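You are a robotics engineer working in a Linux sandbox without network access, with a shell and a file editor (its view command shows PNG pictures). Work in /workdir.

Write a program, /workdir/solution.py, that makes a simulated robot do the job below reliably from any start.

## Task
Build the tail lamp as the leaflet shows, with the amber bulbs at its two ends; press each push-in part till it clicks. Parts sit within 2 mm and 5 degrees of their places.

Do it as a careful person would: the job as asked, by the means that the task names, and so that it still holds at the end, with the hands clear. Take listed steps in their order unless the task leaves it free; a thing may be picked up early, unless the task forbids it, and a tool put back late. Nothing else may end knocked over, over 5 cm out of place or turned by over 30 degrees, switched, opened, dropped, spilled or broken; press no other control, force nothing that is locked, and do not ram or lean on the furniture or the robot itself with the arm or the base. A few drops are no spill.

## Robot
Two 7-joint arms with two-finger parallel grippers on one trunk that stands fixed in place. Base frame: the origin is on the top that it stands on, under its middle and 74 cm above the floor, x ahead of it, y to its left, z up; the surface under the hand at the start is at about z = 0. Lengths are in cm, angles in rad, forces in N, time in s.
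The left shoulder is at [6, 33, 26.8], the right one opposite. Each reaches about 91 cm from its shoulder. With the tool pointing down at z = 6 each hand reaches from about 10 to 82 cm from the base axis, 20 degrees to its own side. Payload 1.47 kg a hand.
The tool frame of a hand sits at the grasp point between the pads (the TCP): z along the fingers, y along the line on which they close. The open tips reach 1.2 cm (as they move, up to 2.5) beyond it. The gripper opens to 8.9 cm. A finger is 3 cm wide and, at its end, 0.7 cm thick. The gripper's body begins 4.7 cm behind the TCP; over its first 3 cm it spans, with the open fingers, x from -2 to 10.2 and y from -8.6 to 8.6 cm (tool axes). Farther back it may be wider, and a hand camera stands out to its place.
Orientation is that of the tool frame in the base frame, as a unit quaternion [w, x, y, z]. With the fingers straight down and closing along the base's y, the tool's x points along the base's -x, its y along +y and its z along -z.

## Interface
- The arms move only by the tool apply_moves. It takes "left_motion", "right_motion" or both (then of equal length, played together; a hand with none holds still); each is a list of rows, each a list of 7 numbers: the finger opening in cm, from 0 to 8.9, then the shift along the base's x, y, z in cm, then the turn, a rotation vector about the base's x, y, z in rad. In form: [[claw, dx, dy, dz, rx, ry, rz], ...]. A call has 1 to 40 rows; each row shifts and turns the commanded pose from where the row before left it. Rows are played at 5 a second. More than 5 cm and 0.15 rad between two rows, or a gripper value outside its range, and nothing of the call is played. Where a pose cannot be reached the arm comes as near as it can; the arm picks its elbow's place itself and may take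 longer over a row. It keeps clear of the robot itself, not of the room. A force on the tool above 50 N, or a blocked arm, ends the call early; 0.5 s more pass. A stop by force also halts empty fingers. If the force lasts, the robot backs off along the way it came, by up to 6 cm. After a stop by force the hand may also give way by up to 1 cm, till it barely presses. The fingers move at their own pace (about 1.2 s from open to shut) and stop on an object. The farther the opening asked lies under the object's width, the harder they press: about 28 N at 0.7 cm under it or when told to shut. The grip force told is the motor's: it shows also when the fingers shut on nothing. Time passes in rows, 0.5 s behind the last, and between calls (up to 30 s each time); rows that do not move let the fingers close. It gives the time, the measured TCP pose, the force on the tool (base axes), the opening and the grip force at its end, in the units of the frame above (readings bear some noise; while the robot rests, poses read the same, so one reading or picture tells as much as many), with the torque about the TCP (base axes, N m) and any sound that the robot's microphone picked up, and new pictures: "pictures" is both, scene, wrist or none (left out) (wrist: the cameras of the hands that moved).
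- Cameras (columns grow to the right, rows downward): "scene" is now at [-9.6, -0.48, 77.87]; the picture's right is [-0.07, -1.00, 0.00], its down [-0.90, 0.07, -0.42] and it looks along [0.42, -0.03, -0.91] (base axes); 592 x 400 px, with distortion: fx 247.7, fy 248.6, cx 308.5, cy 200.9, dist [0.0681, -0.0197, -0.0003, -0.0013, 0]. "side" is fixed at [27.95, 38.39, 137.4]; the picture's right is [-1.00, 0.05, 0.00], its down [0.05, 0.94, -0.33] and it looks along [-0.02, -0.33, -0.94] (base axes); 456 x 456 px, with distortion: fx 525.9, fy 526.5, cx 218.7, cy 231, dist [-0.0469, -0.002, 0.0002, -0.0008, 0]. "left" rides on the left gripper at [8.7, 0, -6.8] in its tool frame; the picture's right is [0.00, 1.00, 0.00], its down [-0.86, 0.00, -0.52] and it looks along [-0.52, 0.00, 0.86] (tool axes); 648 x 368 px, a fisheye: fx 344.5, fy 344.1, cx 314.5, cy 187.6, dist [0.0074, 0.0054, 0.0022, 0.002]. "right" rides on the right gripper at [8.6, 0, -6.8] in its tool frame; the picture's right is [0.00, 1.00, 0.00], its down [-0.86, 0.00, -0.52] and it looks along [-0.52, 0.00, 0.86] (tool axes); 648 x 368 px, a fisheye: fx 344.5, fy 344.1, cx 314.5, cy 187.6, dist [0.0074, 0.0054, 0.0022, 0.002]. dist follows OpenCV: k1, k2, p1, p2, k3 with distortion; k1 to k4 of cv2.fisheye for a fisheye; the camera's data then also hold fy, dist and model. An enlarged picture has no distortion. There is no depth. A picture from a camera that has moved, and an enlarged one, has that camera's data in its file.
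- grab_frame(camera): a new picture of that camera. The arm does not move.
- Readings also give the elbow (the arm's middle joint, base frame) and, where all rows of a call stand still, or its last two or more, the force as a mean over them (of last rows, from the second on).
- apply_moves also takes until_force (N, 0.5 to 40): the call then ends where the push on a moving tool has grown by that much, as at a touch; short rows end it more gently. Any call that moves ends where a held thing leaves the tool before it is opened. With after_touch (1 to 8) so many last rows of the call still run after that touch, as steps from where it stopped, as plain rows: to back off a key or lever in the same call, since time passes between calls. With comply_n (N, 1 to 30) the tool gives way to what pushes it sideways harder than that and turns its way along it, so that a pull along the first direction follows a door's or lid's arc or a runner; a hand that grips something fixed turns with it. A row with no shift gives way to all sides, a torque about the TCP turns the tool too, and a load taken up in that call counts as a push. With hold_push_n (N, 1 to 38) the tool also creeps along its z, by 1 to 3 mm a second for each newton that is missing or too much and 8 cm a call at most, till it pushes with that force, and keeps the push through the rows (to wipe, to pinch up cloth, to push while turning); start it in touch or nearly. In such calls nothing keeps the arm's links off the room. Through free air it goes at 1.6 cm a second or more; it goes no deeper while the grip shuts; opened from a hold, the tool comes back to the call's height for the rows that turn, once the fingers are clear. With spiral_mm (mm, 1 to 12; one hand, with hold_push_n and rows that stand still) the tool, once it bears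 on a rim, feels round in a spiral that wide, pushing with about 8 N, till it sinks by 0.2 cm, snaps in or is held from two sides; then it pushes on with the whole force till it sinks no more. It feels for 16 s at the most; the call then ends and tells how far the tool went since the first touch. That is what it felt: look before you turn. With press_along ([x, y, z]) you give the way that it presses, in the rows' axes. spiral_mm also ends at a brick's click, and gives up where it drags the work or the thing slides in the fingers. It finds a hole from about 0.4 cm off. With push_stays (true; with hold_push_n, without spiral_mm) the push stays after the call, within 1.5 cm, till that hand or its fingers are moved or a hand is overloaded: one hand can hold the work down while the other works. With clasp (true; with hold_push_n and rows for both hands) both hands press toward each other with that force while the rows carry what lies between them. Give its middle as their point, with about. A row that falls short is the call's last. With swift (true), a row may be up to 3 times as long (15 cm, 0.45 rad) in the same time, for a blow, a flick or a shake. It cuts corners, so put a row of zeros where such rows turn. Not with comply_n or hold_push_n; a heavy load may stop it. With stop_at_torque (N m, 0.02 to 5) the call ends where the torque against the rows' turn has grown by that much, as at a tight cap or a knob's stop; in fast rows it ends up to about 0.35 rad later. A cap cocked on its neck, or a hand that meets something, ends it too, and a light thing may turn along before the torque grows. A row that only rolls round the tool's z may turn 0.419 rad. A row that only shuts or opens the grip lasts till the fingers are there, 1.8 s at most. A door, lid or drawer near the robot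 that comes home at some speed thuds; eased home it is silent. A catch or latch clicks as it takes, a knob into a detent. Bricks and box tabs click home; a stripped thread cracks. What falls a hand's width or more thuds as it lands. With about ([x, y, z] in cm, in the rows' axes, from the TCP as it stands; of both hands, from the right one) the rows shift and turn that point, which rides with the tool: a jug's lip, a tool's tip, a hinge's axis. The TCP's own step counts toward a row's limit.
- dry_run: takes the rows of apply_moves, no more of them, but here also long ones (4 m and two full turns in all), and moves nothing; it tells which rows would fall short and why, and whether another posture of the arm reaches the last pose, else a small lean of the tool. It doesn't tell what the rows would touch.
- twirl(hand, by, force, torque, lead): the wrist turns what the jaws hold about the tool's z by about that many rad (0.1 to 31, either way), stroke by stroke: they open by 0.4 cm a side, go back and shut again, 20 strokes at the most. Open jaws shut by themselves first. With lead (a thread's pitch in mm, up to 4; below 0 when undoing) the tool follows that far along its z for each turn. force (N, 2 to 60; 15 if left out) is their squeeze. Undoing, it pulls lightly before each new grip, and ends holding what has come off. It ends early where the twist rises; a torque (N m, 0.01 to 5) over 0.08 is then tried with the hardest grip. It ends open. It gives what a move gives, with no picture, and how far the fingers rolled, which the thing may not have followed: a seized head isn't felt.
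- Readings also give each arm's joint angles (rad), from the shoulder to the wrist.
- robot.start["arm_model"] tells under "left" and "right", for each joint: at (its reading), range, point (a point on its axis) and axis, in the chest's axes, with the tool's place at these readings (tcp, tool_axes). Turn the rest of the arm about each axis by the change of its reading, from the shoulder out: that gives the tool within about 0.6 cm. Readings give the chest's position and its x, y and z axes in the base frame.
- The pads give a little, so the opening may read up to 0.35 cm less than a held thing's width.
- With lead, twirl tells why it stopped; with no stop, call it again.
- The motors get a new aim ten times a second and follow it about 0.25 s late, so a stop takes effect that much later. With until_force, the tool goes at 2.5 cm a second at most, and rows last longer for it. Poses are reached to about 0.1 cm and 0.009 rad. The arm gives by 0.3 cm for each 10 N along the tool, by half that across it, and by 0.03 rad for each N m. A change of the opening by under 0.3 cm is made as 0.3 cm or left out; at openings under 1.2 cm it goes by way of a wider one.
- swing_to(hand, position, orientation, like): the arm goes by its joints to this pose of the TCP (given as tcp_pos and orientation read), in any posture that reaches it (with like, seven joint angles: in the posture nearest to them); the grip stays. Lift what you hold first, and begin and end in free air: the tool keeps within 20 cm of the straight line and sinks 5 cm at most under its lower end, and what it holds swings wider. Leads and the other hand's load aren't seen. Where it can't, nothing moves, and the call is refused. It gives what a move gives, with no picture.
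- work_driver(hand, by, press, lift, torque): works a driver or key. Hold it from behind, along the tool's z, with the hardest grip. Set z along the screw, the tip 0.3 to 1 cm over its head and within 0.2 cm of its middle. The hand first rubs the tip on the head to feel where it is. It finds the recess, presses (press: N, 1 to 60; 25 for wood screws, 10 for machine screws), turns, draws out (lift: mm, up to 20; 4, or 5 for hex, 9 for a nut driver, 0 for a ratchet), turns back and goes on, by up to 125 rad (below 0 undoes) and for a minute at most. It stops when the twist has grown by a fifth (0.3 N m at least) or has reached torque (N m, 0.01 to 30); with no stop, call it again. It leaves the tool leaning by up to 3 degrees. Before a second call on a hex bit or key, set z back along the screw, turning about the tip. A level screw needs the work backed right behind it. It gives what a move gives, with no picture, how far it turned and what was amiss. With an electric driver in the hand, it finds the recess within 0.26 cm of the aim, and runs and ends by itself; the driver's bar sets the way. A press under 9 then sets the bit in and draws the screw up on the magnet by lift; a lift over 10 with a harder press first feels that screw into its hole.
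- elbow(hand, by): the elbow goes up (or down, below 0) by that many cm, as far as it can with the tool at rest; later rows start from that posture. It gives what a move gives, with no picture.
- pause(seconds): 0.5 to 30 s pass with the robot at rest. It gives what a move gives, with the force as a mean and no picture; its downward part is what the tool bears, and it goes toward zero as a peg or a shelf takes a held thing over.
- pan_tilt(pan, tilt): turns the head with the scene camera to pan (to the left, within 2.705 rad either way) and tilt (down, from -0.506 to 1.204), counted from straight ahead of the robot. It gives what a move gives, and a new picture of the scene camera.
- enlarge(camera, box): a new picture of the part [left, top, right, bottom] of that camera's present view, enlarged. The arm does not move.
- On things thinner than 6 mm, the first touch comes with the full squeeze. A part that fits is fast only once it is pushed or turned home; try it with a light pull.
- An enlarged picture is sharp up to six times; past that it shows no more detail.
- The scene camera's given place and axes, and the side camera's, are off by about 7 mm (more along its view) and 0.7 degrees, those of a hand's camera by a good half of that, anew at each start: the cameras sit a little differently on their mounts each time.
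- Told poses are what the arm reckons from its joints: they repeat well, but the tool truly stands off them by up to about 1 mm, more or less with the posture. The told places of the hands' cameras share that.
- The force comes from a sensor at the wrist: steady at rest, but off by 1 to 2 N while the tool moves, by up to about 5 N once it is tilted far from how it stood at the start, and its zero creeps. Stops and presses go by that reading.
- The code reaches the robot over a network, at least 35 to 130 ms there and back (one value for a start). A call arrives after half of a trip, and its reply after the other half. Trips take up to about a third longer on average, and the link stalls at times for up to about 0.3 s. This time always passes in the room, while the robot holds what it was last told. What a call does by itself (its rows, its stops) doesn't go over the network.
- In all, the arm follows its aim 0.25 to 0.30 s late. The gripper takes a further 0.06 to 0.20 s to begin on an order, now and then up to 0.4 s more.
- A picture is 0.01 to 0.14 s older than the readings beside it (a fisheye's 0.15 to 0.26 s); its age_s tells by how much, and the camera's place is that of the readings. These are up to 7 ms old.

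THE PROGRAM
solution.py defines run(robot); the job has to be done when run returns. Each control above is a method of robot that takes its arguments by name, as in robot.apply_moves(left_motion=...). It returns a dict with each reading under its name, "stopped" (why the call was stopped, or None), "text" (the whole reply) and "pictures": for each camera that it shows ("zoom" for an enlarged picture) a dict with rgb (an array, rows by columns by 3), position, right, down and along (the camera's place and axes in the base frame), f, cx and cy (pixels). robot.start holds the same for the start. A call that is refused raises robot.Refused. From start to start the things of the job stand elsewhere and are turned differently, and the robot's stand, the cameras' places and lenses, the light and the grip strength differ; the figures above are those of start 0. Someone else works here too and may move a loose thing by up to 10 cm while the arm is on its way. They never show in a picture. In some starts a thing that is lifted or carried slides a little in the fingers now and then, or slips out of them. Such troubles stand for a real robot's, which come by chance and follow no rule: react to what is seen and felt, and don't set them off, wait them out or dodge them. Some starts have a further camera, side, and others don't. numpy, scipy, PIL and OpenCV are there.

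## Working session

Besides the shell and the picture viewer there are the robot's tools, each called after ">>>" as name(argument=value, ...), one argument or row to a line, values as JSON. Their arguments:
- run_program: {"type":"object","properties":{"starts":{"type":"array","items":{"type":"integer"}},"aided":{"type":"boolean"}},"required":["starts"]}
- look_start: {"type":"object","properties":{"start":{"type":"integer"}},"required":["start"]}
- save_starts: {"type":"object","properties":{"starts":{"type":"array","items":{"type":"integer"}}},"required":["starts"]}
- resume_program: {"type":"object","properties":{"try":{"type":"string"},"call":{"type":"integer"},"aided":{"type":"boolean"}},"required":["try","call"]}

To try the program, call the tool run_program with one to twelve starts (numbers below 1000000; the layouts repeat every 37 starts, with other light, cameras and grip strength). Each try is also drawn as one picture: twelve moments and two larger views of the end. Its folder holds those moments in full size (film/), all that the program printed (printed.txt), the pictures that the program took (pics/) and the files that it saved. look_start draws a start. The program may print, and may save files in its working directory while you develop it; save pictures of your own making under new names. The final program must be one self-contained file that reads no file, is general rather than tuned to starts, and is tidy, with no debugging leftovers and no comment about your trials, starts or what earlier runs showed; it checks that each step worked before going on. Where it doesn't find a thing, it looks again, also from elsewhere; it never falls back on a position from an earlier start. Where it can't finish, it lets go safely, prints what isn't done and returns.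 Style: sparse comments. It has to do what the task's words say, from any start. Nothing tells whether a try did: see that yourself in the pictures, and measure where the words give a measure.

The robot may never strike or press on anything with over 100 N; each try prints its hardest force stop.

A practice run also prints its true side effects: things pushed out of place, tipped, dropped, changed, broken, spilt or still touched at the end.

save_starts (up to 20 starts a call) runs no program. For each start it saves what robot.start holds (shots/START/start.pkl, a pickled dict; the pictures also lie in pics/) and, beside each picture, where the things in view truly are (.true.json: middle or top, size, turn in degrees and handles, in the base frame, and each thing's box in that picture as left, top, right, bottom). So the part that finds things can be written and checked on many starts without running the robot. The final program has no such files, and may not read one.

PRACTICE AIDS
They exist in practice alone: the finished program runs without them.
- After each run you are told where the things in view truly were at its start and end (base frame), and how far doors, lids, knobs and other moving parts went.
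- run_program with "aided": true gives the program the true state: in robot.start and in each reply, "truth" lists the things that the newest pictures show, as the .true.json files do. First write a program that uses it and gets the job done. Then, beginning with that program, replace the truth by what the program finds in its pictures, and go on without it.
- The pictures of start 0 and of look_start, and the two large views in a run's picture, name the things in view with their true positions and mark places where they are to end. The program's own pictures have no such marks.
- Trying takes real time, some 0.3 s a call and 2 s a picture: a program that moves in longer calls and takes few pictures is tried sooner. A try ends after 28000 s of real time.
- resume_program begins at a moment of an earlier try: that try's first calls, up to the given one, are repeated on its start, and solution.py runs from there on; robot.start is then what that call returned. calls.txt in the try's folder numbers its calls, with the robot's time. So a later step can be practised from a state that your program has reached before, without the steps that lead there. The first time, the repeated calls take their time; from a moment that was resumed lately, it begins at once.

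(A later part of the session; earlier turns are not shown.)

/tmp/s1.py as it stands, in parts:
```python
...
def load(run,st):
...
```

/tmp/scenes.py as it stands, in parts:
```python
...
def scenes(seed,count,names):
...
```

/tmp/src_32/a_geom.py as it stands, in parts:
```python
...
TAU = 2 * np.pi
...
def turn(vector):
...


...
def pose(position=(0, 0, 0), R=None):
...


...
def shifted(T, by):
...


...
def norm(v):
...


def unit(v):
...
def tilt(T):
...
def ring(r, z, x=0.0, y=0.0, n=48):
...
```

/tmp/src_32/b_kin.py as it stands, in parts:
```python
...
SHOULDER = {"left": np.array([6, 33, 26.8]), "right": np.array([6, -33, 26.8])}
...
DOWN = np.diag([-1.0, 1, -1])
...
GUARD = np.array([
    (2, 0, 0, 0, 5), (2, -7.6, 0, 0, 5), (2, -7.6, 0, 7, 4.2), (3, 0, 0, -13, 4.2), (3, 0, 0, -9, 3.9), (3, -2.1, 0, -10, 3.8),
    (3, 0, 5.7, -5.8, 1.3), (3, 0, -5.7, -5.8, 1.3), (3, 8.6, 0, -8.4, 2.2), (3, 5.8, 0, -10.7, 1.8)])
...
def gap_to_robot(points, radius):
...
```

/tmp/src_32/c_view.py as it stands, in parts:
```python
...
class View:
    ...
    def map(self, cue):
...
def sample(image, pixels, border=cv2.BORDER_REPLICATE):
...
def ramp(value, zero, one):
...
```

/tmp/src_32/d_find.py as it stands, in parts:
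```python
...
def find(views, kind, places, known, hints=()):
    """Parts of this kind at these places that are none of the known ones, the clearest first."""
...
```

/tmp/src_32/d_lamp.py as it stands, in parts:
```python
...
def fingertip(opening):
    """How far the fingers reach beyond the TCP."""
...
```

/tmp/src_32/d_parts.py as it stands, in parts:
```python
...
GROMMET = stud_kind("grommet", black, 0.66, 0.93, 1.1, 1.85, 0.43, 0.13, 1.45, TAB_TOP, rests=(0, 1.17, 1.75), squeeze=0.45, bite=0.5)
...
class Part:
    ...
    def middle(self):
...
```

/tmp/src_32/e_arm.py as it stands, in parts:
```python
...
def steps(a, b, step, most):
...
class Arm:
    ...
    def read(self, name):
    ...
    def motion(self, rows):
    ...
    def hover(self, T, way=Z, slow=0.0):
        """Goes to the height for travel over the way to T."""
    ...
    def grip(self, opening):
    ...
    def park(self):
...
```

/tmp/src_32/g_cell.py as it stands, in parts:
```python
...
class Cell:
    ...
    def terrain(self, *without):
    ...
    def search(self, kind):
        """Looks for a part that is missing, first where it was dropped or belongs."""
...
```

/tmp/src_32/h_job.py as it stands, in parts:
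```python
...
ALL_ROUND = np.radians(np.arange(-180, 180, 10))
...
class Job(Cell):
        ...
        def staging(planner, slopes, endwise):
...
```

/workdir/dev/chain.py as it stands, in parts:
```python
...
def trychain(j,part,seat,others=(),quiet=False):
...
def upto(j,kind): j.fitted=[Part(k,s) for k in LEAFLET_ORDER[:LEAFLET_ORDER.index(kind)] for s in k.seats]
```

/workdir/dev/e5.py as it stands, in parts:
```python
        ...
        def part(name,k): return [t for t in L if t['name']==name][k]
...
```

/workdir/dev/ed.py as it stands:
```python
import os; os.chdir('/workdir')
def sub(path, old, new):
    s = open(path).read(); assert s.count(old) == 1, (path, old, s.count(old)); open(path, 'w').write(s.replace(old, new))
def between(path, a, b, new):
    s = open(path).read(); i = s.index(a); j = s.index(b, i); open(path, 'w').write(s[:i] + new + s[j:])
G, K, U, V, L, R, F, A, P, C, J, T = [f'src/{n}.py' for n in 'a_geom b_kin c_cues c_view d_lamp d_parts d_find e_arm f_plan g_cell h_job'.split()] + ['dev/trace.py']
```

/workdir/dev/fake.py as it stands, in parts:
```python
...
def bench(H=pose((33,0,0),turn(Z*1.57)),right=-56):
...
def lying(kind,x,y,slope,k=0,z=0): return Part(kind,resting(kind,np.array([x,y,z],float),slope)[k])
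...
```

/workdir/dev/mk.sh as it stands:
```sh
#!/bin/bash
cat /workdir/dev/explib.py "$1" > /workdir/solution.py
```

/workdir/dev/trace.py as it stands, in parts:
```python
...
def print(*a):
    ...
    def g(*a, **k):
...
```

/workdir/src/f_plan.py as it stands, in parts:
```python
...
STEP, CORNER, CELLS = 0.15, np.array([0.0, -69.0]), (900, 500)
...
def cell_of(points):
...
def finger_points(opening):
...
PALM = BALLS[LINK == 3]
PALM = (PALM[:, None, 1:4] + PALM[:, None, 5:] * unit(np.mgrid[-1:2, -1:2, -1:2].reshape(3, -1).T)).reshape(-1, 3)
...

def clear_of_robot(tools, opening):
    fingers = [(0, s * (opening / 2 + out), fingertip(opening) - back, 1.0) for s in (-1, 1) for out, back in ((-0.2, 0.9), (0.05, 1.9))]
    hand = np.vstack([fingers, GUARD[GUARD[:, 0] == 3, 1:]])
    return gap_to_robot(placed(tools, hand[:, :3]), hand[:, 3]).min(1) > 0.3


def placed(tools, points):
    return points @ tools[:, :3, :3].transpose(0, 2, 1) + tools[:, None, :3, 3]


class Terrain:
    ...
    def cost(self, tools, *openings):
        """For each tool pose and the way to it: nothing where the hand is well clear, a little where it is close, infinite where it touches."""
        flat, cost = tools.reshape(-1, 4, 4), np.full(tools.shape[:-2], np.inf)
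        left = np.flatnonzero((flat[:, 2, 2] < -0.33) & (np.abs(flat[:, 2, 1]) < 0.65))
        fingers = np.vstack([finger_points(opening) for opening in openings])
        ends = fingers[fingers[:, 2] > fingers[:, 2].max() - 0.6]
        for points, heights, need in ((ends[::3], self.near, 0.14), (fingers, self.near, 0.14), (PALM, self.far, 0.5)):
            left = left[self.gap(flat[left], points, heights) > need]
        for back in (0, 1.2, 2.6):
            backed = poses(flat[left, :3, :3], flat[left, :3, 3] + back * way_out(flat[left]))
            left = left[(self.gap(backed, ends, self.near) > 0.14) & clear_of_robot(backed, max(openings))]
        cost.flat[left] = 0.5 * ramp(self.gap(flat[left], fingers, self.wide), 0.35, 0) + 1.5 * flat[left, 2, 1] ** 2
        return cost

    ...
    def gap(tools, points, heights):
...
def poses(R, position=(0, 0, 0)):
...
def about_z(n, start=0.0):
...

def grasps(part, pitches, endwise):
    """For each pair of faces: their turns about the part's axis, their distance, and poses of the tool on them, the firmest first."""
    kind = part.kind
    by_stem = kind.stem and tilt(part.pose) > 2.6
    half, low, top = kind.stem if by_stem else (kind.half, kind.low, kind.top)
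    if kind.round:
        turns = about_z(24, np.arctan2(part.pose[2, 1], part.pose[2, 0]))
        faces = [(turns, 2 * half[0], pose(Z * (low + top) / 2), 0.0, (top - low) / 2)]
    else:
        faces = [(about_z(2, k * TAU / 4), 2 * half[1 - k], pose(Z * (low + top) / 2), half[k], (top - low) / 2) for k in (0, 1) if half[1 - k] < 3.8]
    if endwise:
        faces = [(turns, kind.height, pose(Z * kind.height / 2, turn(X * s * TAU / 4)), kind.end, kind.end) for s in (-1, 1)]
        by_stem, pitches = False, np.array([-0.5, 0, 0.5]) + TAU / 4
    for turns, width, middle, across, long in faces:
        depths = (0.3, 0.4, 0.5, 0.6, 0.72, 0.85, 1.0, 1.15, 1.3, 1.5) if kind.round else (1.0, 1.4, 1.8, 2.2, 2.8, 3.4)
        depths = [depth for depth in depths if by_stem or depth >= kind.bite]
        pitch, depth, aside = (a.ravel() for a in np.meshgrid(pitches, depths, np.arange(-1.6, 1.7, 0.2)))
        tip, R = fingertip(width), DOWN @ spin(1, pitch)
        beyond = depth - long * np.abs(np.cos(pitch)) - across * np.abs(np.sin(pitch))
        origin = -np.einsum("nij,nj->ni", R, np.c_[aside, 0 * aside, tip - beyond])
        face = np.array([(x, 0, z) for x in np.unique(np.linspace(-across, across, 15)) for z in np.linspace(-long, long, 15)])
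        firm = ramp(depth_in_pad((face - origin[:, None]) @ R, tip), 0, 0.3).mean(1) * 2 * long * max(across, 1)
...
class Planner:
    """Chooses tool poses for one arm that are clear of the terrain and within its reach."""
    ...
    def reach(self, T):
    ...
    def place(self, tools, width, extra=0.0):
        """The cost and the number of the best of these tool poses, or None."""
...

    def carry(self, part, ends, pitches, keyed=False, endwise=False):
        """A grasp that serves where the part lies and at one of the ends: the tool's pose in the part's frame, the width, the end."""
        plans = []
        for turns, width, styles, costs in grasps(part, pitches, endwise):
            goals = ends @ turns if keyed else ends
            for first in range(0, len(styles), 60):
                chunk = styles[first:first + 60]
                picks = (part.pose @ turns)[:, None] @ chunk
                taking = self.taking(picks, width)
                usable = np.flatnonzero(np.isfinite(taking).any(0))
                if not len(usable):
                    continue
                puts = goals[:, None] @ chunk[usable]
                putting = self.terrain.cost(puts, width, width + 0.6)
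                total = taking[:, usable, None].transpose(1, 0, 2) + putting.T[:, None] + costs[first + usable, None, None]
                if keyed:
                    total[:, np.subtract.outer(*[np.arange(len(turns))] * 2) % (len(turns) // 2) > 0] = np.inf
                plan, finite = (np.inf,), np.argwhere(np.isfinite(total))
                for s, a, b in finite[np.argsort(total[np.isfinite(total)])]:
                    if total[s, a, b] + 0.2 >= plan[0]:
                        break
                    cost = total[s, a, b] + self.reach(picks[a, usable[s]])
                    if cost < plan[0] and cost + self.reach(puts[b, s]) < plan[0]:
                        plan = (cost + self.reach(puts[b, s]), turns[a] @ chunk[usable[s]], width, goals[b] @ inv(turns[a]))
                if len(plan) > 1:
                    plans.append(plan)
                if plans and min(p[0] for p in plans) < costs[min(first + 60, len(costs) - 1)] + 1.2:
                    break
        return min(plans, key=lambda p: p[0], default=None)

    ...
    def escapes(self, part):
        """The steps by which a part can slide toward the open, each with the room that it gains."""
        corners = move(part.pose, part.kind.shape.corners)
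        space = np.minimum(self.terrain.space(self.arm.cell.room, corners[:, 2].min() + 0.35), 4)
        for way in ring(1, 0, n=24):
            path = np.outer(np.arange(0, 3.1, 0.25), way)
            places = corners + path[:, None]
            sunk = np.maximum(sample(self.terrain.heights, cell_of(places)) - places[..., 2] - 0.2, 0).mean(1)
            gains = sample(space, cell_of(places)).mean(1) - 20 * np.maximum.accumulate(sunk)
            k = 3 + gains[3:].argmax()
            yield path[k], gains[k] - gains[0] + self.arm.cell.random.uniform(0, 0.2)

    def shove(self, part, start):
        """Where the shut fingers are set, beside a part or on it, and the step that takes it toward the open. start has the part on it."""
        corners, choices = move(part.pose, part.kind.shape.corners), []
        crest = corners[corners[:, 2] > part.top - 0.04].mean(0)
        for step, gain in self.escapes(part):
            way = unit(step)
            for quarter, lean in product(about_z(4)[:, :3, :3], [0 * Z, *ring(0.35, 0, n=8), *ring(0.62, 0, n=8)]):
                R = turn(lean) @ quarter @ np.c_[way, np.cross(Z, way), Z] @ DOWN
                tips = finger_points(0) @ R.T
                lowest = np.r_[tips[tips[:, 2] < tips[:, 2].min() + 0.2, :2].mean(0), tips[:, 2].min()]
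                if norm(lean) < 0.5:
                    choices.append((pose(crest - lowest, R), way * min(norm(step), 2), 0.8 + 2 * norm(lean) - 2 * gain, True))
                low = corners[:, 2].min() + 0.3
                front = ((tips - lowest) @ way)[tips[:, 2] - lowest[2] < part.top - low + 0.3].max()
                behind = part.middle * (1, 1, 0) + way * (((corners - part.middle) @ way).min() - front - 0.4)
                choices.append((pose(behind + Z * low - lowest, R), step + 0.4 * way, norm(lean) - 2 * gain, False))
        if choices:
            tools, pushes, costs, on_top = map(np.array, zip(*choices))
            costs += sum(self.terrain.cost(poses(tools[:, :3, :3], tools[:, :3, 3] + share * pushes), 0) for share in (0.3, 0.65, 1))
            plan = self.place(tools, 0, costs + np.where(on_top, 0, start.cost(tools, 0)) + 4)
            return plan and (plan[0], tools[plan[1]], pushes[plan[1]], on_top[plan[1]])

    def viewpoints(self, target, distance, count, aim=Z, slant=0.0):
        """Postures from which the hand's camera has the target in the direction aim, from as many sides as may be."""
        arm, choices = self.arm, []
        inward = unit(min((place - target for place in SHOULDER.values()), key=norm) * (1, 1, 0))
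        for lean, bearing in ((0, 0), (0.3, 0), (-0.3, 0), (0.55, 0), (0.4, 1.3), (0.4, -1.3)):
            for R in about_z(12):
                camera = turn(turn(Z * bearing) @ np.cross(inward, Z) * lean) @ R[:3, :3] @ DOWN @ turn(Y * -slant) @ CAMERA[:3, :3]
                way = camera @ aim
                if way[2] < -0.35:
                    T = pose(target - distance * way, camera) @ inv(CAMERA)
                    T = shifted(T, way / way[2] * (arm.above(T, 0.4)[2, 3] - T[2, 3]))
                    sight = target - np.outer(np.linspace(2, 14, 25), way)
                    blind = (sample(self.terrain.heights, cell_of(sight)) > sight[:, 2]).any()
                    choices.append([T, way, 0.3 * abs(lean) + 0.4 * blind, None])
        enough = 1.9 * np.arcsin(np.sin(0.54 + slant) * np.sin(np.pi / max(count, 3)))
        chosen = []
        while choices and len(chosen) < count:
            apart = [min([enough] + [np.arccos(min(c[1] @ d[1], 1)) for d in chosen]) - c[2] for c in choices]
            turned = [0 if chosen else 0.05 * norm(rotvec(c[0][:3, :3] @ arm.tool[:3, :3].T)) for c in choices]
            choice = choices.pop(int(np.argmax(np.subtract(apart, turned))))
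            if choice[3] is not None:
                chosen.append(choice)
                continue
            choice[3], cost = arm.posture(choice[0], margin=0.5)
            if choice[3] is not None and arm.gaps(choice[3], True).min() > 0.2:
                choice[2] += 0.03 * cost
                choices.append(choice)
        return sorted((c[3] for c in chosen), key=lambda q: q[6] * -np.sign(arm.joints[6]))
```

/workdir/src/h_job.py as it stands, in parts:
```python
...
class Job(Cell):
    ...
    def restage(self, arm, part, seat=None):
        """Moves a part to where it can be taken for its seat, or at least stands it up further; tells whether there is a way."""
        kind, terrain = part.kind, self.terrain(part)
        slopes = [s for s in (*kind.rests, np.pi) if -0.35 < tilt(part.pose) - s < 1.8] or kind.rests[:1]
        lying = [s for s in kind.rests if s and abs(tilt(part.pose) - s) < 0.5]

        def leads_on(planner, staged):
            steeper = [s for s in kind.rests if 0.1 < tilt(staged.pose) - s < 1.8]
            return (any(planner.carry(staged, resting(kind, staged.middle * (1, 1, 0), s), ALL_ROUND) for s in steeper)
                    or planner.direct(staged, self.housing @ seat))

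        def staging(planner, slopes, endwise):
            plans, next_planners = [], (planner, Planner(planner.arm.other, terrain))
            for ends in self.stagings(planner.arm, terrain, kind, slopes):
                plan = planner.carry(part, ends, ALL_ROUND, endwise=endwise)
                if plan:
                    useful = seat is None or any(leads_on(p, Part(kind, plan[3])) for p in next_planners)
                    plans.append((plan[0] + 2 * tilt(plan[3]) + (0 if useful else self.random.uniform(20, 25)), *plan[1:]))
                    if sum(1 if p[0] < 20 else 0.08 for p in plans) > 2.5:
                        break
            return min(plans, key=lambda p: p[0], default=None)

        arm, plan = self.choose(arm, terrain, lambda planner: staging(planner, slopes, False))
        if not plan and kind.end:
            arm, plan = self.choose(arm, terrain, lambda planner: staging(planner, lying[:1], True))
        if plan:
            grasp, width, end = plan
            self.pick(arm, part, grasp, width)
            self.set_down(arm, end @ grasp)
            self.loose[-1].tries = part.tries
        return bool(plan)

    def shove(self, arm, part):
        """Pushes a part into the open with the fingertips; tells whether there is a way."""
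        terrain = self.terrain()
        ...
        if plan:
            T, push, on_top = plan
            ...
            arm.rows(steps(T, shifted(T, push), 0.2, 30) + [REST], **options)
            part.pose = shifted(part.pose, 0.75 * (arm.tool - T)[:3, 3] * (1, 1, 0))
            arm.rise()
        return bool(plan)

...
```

View /workdir/pics/m.png

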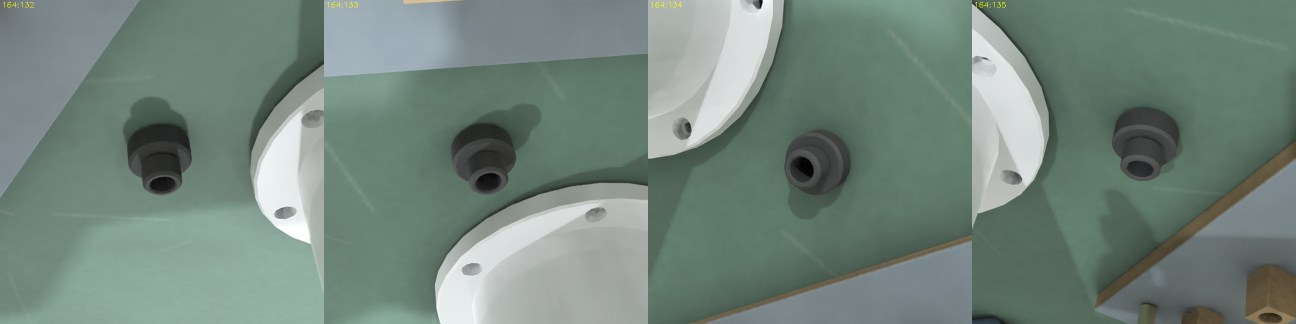

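```bash
cd /workdir && python - <<'E'
exec(open('dev/ed.py').read())
between(P,"def grasps(part","    for turns, width, middle, across, long in faces:","""def grasps(part, pitches, makeshift):
    \"\"\"For each pair of faces: their turns about the part's axis, their distance, and poses of the tool on them, the firmest first.

    A makeshift grasp takes a lying part between its ends, and one that stands on its head by the head.\"\"\"
    kind, headlong = part.kind, tilt(part.pose) > 2.6
    by_stem, endwise = kind.stem and headlong and not makeshift, makeshift and not headlong
    half, low, top = kind.stem if by_stem else (kind.half, kind.low, kind.top)
    if kind.round:
        turns = about_z(24, np.arctan2(part.pose[2, 1], part.pose[2, 0]))
        faces = [(turns, 2 * half[0], pose(Z * (low + top) / 2), 0.0, (top - low) / 2)]
    else:
        faces = [(about_z(2, k * TAU / 4), 2 * half[1 - k], pose(Z * (low + top) / 2), half[k], (top - low) / 2) for k in (0, 1) if half[1 - k] < 3.8]
    if endwise:
        faces = [(turns, kind.height, pose(Z * kind.height / 2, turn(X * s * TAU / 4)), kind.end, kind.end) for s in (-1, 1)]
        pitches = np.array([-0.5, 0, 0.5]) + TAU / 4
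""")
sub(P,"keyed=False, endwise=False):","keyed=False, makeshift=False):")
sub(P,"grasps(part, pitches, endwise):\n            goals","grasps(part, pitches, makeshift):\n            goals")
sub(J,"def staging(planner, slopes, endwise):","def staging(planner, slopes, makeshift):")
sub(J,"endwise=endwise","makeshift=makeshift")
sub(J,"        lying = [s for s in kind.rests if s and abs(tilt(part.pose) - s) < 0.5]\n","        present = [s for s in (*kind.rests[1:], np.pi) if abs(tilt(part.pose) - s) < 0.5][:1]\n")
sub(J,"staging(planner, lying[:1], True)","staging(planner, present, True)")
sub(P,"gains = sample(space, cell_of(places)).mean(1) - 20","gains = np.minimum(sample(space, cell_of(places)), gap_to_robot(places + 3 * Z, 0)).mean(1) - 20")
between(P,"        crest = corners[","        if choices:","""        crest = corners[corners[:, 2] > part.top - 0.04].mean(0)
        foot = np.r_[part.middle[:2], corners[:, 2].min() + 0.3]
        for step, gain in self.escapes(part):
            way = unit(step)
            for quarter, lean in product(about_z(4)[:, :3, :3], [0 * Z, *ring(0.35, 0, n=8), *ring(0.62, 0, n=8)]):
                R = turn(lean) @ quarter @ np.c_[way, np.cross(Z, way), Z] @ DOWN
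                tips = finger_points(0) @ R.T
                lowest = np.r_[tips[tips[:, 2] < tips[:, 2].min() + 0.2, :2].mean(0), tips[:, 2].min()]
                choices.append((pose(crest - lowest, R), way * min(norm(step), 2), 0.8 + 2 * norm(lean) - 2 * gain, True))
                ahead = (foot + tips - lowest)[:, None] - corners[::3]
                meeting = (np.abs(ahead @ np.cross(Z, way)) < 0.45) & (ahead[..., 2] < 0)
                if meeting.any():
                    behind = foot - way * ((ahead[meeting] @ way).max() + 0.5)
                    choices.append((pose(behind - lowest, R), step + 0.6 * way, norm(lean) - 2 * gain, False))
""")
between(P,"        if choices:\n            tools, pushes","    def viewpoints","""        tools, pushes, costs, on_top = map(np.array, zip(*choices))
        costs += sum(self.terrain.cost(poses(tools[:, :3, :3], tools[:, :3, 3] + share * pushes), 0) for share in (0.3, 0.65, 1))
        plan = self.place(tools, 0, costs + np.where(on_top, 0, start.cost(tools, 0)) + 4)
        return plan and (plan[0], tools[plan[1]], pushes[plan[1]], on_top[plan[1]])

""")
sub(J,"""            part.pose = shifted(part.pose, 0.75 * (arm.tool - T)[:3, 3] * (1, 1, 0))
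""","""            part.pose = shifted(part.pose, 0.75 * (arm.tool - T)[:3, 3] * (1, 1, 0))
            arm.shunned.append(T)
""")
E
cat > /tmp/t16.py <<'E'
exec(open('/tmp/scenes.py').read())
L=pickle.load(open('runs/032_start164/log.pkl','rb')); l=L[132]
rng=np.random.default_rng(int(sys.argv[1]))
for k in range(int(sys.argv[2])):
    r,j=bench(l['housing']); upto(j,GROMMET); j.relief=np.roll(np.roll(r3,int(-5/STEP),1),int(5/STEP),0).copy()
    p=Part(GROMMET,l['fits'][0][1])
    if k or sys.argv[1]!='0':
        a=rng.uniform(-1.3,1.3); rad=rng.uniform(8.2,10.5); p=lying(GROMMET,6+rad*np.cos(a),33+rad*np.sin(a),rng.choice([0,np.pi,1.17]),rng.integers(12)); print('r%.1f'%rad,end=' ')
    trychain(j,p,GROMMET.seats[1])
E
(timeout 560 python /tmp/t16.py 0 7 > /tmp/o1 2>&1 & timeout 560 python /tmp/t16.py 1 7 > /tmp/o2 2>&1; wait); cat /tmp/o1 /tmp/o2 | sed 's/grommet//; s/  */ /g' | cut -c1-190
```

```text
 [14.6 37.3 0.9] t179 y105: side shove[-0.2 -0.9] side shove[-0.5 -0.8] NONE gap 9.0 17s
r8.8 [14.3 36.1 0.9] t0 y0: l30/30>[36. 18.]t0 l10 DIRECT gap 0.3 7s
r10.1 [ 9.1 23.4 0.9] t180 y-60: l60/20>[37. 12.]t100 l10/23>[37. 12.]t67 r57 DIRECT gap 0.4 8s
r9.9 [15.5 35.7 0.9] t180 y180: r20/60>[ 34. -18.]t100 l10/23>[37. 12.]t67 l17/50>[37. 12.]t0 l10 DIRECT gap 0.3 13s
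r10.1 [10.3 42.1 1. ] t67 y0: l57/10>[37. 12.]t0 l10 DIRECT gap 0.4 9s
r8.3 [11. 39.6 1. ] t67 y-120: side shove[-0.7 -0.7] NONE gap 9.0 14s
r10.2 [12.8 25.4 0.9] t0 y0: l30/30>[37. 12.]t0 l10 DIRECT gap 0.9 8s
r10.4 [16.4 33.3 0.9] t0 y0: l30/30>[37. 12.]t0 l10 DIRECT gap 0.7 9s
r8.9 [ 9.5 41.2 1. ] t67 y150: side shove[-0.8 -0.5] side shove[-0.7 -0.7] NONE gap 9.0 19s
r9.1 [12. 39.9 0.9] t180 y180: side shove[-0.8 -0.5] side shove[-0.8 -0.5] NONE gap 9.0 15s
r9.9 [ 9.3 23.6 1. ] t67 y180: top shove[-0.7 -1.2] top shove[-0.4 -1.4] l45/43>[36. 18.]t67 r47 DIRECT gap 1.3 18s
r10.0 [15. 28.7 0.9] t0 y0: r20 DIRECT gap 1.0 1s
r8.5 [14.4 32. 0.9] t180 y120: side shove[-0.8 0.5] NONE gap 9.0 10s
r8.8 [12.3 26.9 0.9] t0 y0: l30/30>[37. 12.]t0 l10 DIRECT gap 0.4 7s
```

```bash
cd /workdir && ls -d runs/*start{16,53,90,127} 2>/dev/null; grep -h "pick .*grommet \[1[0-6]\." runs/02*/log.txt runs/03*/log.txt | cut -c1-130 | tail -8; python - <<'E'
import glob,re,numpy as np
seen={}
for d in sorted(glob.glob('/workdir/runs/0[23]*_start*')):
    st=int(d.split('start')[1])
    try: t=open(d+'/log.txt').read()
    except: continue
    t=t[:t.find('> work_on')]
    for m in re.finditer(r'\n   <(.*?) \[(.*?)\] t(\d+)',t):
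        p=np.array(m[2].split(),float); r=np.hypot(p[0]-7.65,abs(p[1])-33)
        if r<11.5: seen[st%37,m[1],round(r)]=f'L{st%37} {m[1]} {p[:2].round(1)} t{m[3]} r{r:.1f}'
print('; '.join(seen.values()))
E
```

```text
runs/009_start16
runs/017_start16
runs/018_start16
runs/022_start16
runs/026_start90
> pick left <grommet [14.81 36.32  0.94] t1 y-0 s0.59> {[1.02 0.52 2.97] t150 y27} 2.20
> pick left <grommet [16.29 37.04  0.86] t1 y-0 s0.45> {[0.61 0.12 3.68] t150 y11} 2.20
> pick left <grommet [15.6  26.86  0.87] t178 y-0 s0.44> {[-0.28  1.46 -1.58] t60 y-79} 1.32
> pick left <grommet [15.54 26.89  0.85] t179 y-0 s0.44> {[ 0.3   1.46 -1.58] t60 y-102} 1.32
> pick left <grommet [16.98 42.24  0.92] t2 y-0 s0.55> {[0.38 0.04 3.61] t160 y6} 2.20
> pick left <grommet [14.07 47.15  0.89] t1 y-0 s0.51> {[-0.21 -0.17  3.58] t160 y-141} 2.20
> pick left <grommet [16.76 24.3   0.88] t4 y0 s0.38> {[-0.06  0.03  3.67] t150 y149} 2.20
> pick left <grommet [13.93 40.51  0.91] t2 y-0 s0.42> {[0.49 0.4  3.68] t150 y39} 2.20
L0 grommet [14.7 36.3] t1 r7.8; L1 relay [ 16.9 -33.4] t88 r9.3; L1 grommet [15.8 39.3] t1 r10.3; L1 grommet [15.2 30. ] t178 r8.1; L10 small lens [ 16.4 -33.2] t91 r8.8; L10 grommet [15.5 26.9] t178 r10.0; L12 grommet [19.1 33.5] t12 r11.4; L16 grommet [14.5 37.2] t177 r8.0; L3 grommet [18.2 30.2] t4 r10.9; L7 round reflector [ 17.4 -28. ] t56 r10.9; L7 steel collar [17.9 27.9] t1 r11.5; L15 grommet [14.1 40.6] t16 r10.0; L19 grommet [18.1 35.4] t10 r10.7; L2 grommet [18.5 33.2] t0 r10.9; L6 grommet [16.7 37.7] t5 r10.2; L8 grommet [16.3 37. ] t17 r9.5; L1 relay [ 17.2 -33.6] t90 r9.6; L8 grommet [16.2 36.9] t1 r9.4; L16 grommet [14.9 37.4] t171 r8.5
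```

```bash
cd /workdir && grep -A3 "pick .*grommet \[14\.[45]" runs/02[26]_start{16,90}/log.txt 2>/dev/null | grep -v swing | cut -c1-170 | head -5; cat > /tmp/t17.py <<'E'
exec(open('/tmp/scenes.py').read())
L=pickle.load(open('runs/032_start164/log.pkl','rb')); l=L[132]
r,j=bench(l['housing']); upto(j,GROMMET); j.relief=np.roll(np.roll(r3,int(-5/STEP),1),int(5/STEP),0).copy()
p=Part(GROMMET,l['fits'][0][1]); terr=j.terrain()
for mk in (False,True):
  for turns,width,st,costs in grasps(p,ALL_ROUND,mk):
    picks=((p.pose@turns)[:,None]@st).reshape(-1,4,4); ok=np.isfinite(terr.cost(picks,width,width+.7))
    print(mk,len(picks),'clear',ok.sum(),'tilts',sorted({int(round(tl(T),-1)) for T in picks[ok]}))
    for side in SHOULDER:
        pl=Planner(j.arms[side],terr); good=[T for T in picks[ok][::3] if np.isfinite(pl.reach(T))]
        print('  ',side,len(good),sorted({(int(round(tl(T),-1)),int(round(np.degrees(np.arctan2(-T[1,2],-T[0,2])),-1))) for T in good}))
E
python /tmp/t17.py
```

```text
False 13464 clear 22 tilts [20]
   left 0 []
   right 0 []
True 102336 clear 0 tilts []
   left 0 []
   right 0 []
```

```bash
cd /workdir && cat > /tmp/t17.py <<'E'
exec(open('/tmp/scenes.py').read())
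L=pickle.load(open('runs/032_start164/log.pkl','rb')); l=L[132]
r,j=bench(l['housing']); upto(j,GROMMET); j.relief=np.roll(np.roll(r3,int(-5/STEP),1),int(5/STEP),0).copy()
p=Part(GROMMET,l['fits'][0][1]); terr=j.terrain()
def rgap(tools,opening):
    fingers = [(0, s * (opening / 2 + out), fingertip(opening) - back, 1.0) for s in (-1, 1) for out, back in ((-0.2, 0.9), (0.05, 1.9))]
    hand = np.vstack([fingers, GUARD[GUARD[:, 0] == 3, 1:]])
    return gap_to_robot(placed(tools, hand[:, :3]), hand[:, 3])
for mk in (False,True):
  for turns,width,st,costs in grasps(p,ALL_ROUND,mk):
    picks=((p.pose@turns)[:,None]@st).reshape(-1,4,4); picks=picks[picks[:,2,2]<-.33]
    f=np.vstack([finger_points(width),finger_points(width+.7)]); a=terr.gap(picks,f,terr.near)>.14; b=terr.gap(picks,PALM,terr.far)>.5; g=rgap(picks,width+.7)
    tilts=np.degrees(np.arccos(np.clip(-picks[:,2,2],-1,1))).round(-1)
    for t in np.unique(tilts):
        m=(tilts==t)&a&b
        print(mk,t,((tilts==t)&a).sum(),m.sum(),g[m][g[m].min(1).argmax()].round(1) if m.any() else '')
E
python /tmp/t17.py
```

```text
False 0.0 1120 0 
False 10.0 1760 53 [ 1.4  1.3  1.4  1.2  1.9  1.4 -0.3  3.4  3.7 10.2  9.2]
False 20.0 1252 189 [ 1.4  1.4  1.3  1.4  4.2  2.7  1.7  4.4  4.6 11.  10.3]
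False 30.0 762 144 [ 0.1  0.4  0.1  0.3  5.4  3.   2.5  4.4  4.6 10.7 10.3]
False 40.0 582 83 [ 0.1  0.5 -0.3  0.1  7.1  3.9  6.   4.3  5.8 -0.2  3.7]
False 50.0 556 145 [0.1 0.6 0.1 0.6 8.4 5.  7.1 6.1 5.9 2.2 6.2]
False 60.0 476 43 [ 0.4  1.1 -0.3  0.2  8.8  5.4  7.2  4.8  7.6  4.1  7.7]
False 70.0 696 21 [ 0.6  1.2 -0.6 -0.4  7.6  4.4  6.   2.5  8.   4.6  7.5]
True 0.0 240 0 
True 10.0 140 0 
True 20.0 114 6 [ 0.1  0.   0.  -0.1  2.4  0.8  0.   2.7  2.9  9.2  8.4]
True 30.0 80 9 [ 0.   0.1 -0.1  0.1  4.7  2.1  1.8  3.6  3.8 10.   9.5]
True 40.0 92 2 [-0.8 -0.8  0.8  1.1  5.3  2.3  2.4  6.1  1.2  9.3  9.1]
True 50.0 84 24 [0.  0.5 0.1 0.6 7.7 4.5 6.5 5.6 5.5 1.8 5.8]
True 60.0 94 8 [ 1.   1.5 -0.5 -0.2  7.5  4.3  6.2  3.1  7.5  3.3  6.7]
True 70.0 64 0 
```

```bash
cd /workdir && python - <<'E'
exec(open('dev/ed.py').read())
between(P,"def clear_of_robot","def placed","""def gap_of_hand(tools, opening):
    fingers = [(0, s * (opening / 2 + out), fingertip(opening) - back, 1.0) for s in (-1, 1) for out, back in ((-0.2, 0.9), (0.05, 1.9))]
    hand = np.vstack([fingers, GUARD[GUARD[:, 0] == 3, 1:]])
    return gap_to_robot(placed(tools, hand[:, :3]), hand[:, 3]).min(1)


""")
sub(P,"& clear_of_robot(backed, max(openings))]","& (gap_of_hand(backed, max(openings)) > 0)]")
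sub(P,"""        cost.flat[left] = 0.5 * ramp(self.gap(flat[left], fingers, self.wide), 0.35, 0) + 1.5 * flat[left, 2, 1] ** 2
""","""        cost.flat[left] = (0.5 * ramp(self.gap(flat[left], fingers, self.wide), 0.35, 0) + 1.5 * flat[left, 2, 1] ** 2
                           + 3 * ramp(gap_of_hand(flat[left], max(openings)), 0.35, 0))
""")
E
cat > dev/e13.py <<'E'
def run(robot):
    global _LOG
    _LOG = open('log.txt', 'w')
    job = Job(robot); job.housing = pose((40, 0, 0))
    l, r = job.arms['left'], job.arms['right']
    l.park(); r.park()
    out = []
    for opening in (2.0, 0.0):
      l.grip(opening)
      for az, lean, roll in ((0, .55, 0), (0.5, .55, 0), (0.5, .87, 0), (-0.6, .87, 0), (0, .6, 1.57), (0.9, 1.05, 0)):
        e = np.array([np.cos(az), np.sin(az), 0])
        R = turn(np.cross(Z, e) * lean) @ turn(Z * (az + np.pi + roll)) @ DOWN
        T = pose(np.array([7.65, 33, 1.8]) + 10 * e - R[:, 2] * fingertip(opening), R)
        try:
            l.hover(shifted(T, 2 * Z))
        except Trouble as t:
            out.append(f'{az},{lean}: {t}'); continue
        res = []
        for dz in (0, 1.0):
            S = shifted(T, dz * Z); first = steps(l.tool, S, 3, 5)
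            text = robot.dry_run(**l.motion(first + [np.r_[-0.1 * e, 0, 0, 0]] * 35))['text']
            m = re.search(r'\(row (\d+): (.*?); short by ([\d.]+)', text)
            if m:
                k = int(m[1]) - len(first)
                res.append(f'{gap_of_hand(shifted(S, -0.1 * k * e)[None], opening)[0]:.2f}/{m[3]}/{m[2][-9:]}')
            else: res.append('free')
        out.append(f'w{opening} {az},{lean},{roll}: ' + ' '.join(res))
    builtins.print('\n'.join(out))
E
./mk.sh dev dev/e13.py
```

```text
2201 solution.py
```

>>> run_program(
  starts=[114],
  aided=true,
)

```text
start 114: the program ran to its end; ended at 31 s after 36 calls; force stops 0; side effects: none; picture: runs/033_start114/film.png
truly, at the start (base frame, cm): tail lamp housing middle [40.5, -6.0, 1.9], turned -82.0 degrees; reflector cup middle [52.8, 38.2, 1.4], turned -173.0 degrees; reflector cup middle [53.1, 28.6, 1.5], turned -48.0 degrees; reflector cup middle [39.1, 35.1, 1.8], turned 56.0 degrees; reflector cup middle [41.2, 26.1, 1.8], turned -90.0 degrees; steel collar middle [50.5, 16.8, 2.0], turned 54.0 degrees; steel collar middle [51.6, 20.7, 2.0], turned -124.0 degrees; amber bulb middle [31.6, 25.4, 2.8], turned -1.0 degrees; clear bulb middle [32.5, 34.8, 2.8], turned -22.0 degrees; clear bulb middle [34.2, 28.6, 3.0], turned -90.0 degrees; amber bulb middle [34.4, 11.8, 1.0], turned -1.0 degrees; small plate bulb middle [43.9, 19.5, 2.1], turned -59.0 degrees; red lens middle [52.9, -34.7, 3.0], turned 128.0 degrees; indicator lens middle [38.6, -29.6, 3.2], turned -90.0 degrees; indicator lens middle [42.0, -38.0, 3.2], turned -4.0 degrees; small plate lens middle [51.0, -45.5, 2.5], turned -108.0 degrees
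truly, at the end (base frame, cm): tail lamp housing middle [40.5, -6.0, 1.9], turned -82.0 degrees; reflector cup middle [52.8, 38.2, 1.4], turned -173.0 degrees; reflector cup middle [53.1, 28.6, 1.5], turned -48.0 degrees; reflector cup middle [39.1, 35.1, 1.8], turned 56.0 degrees; reflector cup middle [41.2, 26.1, 1.8], turned -90.0 degrees; steel collar middle [50.5, 16.8, 2.0], turned 54.0 degrees; steel collar middle [51.6, 20.7, 2.0], turned -124.0 degrees; amber bulb middle [31.6, 25.4, 2.8], turned -1.0 degrees; clear bulb middle [32.5, 34.8, 2.8], turned -22.0 degrees; clear bulb middle [34.2, 28.6, 3.0], turned -90.0 degrees; amber bulb middle [34.4, 11.8, 1.0], turned -1.0 degrees; small plate bulb middle [43.9, 19.5, 2.1], turned -59.0 degrees; red lens middle [52.9, -34.7, 3.0], turned 128.0 degrees; indicator lens middle [38.6, -29.6, 3.2], turned -90.0 degrees; indicator lens middle [42.0, -38.0, 3.2], turned -4.0 degrees; small plate lens middle [51.0, -45.5, 2.5], turned -108.0 degrees
w2.0 0,0.55,0: free free
w2.0 0.5,0.55,0: free free
w2.0 0.5,0.87,0: free free
w2.0 -0.6,0.87,0: free free
w2.0 0,0.6,1.57: free free
0.9,1.05: a pose is out of reach
w0.0 0,0.55,0: free free
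w0.0 0.5,0.55,0: free free
w0.0 0.5,0.87,0: free free
w0.0 -0.6,0.87,0: free free
w0.0 0,0.6,1.57: free free
0.9,1.05: a pose is out of reach
```

```bash
cd /workdir && ls && wc -l src/*.py && cat mk.sh
```

```text
dev
mk.sh
pics
runs
shots
solution.py
src
start0
truthsum.py
   171 src/a_geom.py
   104 src/b_kin.py
    55 src/c_cues.py
   155 src/c_view.py
   181 src/d_find.py
   154 src/d_lamp.py
   128 src/d_parts.py
   257 src/e_arm.py
   324 src/f_plan.py
   209 src/g_cell.py
   349 src/h_job.py
  2087 total
#!/bin/sh
# mk.sh [final]: builds solution.py from src (with the trace unless final)
cd /workdir
if [ "$1" = final ]; then cat src/a_geom.py src/b_kin.py src/c_cues.py src/c_view.py src/d_lamp.py src/d_parts.py src/d_find.py src/e_arm.py src/f_plan.py src/g_cell.py src/h_job.py > solution.py
else (echo "import os; os.environ['OMP_NUM_THREADS'] = os.environ['OPENBLAS_NUM_THREADS'] = '1'"; cat src/a_geom.py src/b_kin.py src/c_cues.py src/c_view.py src/d_lamp.py src/d_parts.py src/d_find.py src/e_arm.py src/f_plan.py src/g_cell.py src/h_job.py dev/trace.py $2) > solution.py; fi
python -c "import solution" && wc -l solution.py
```

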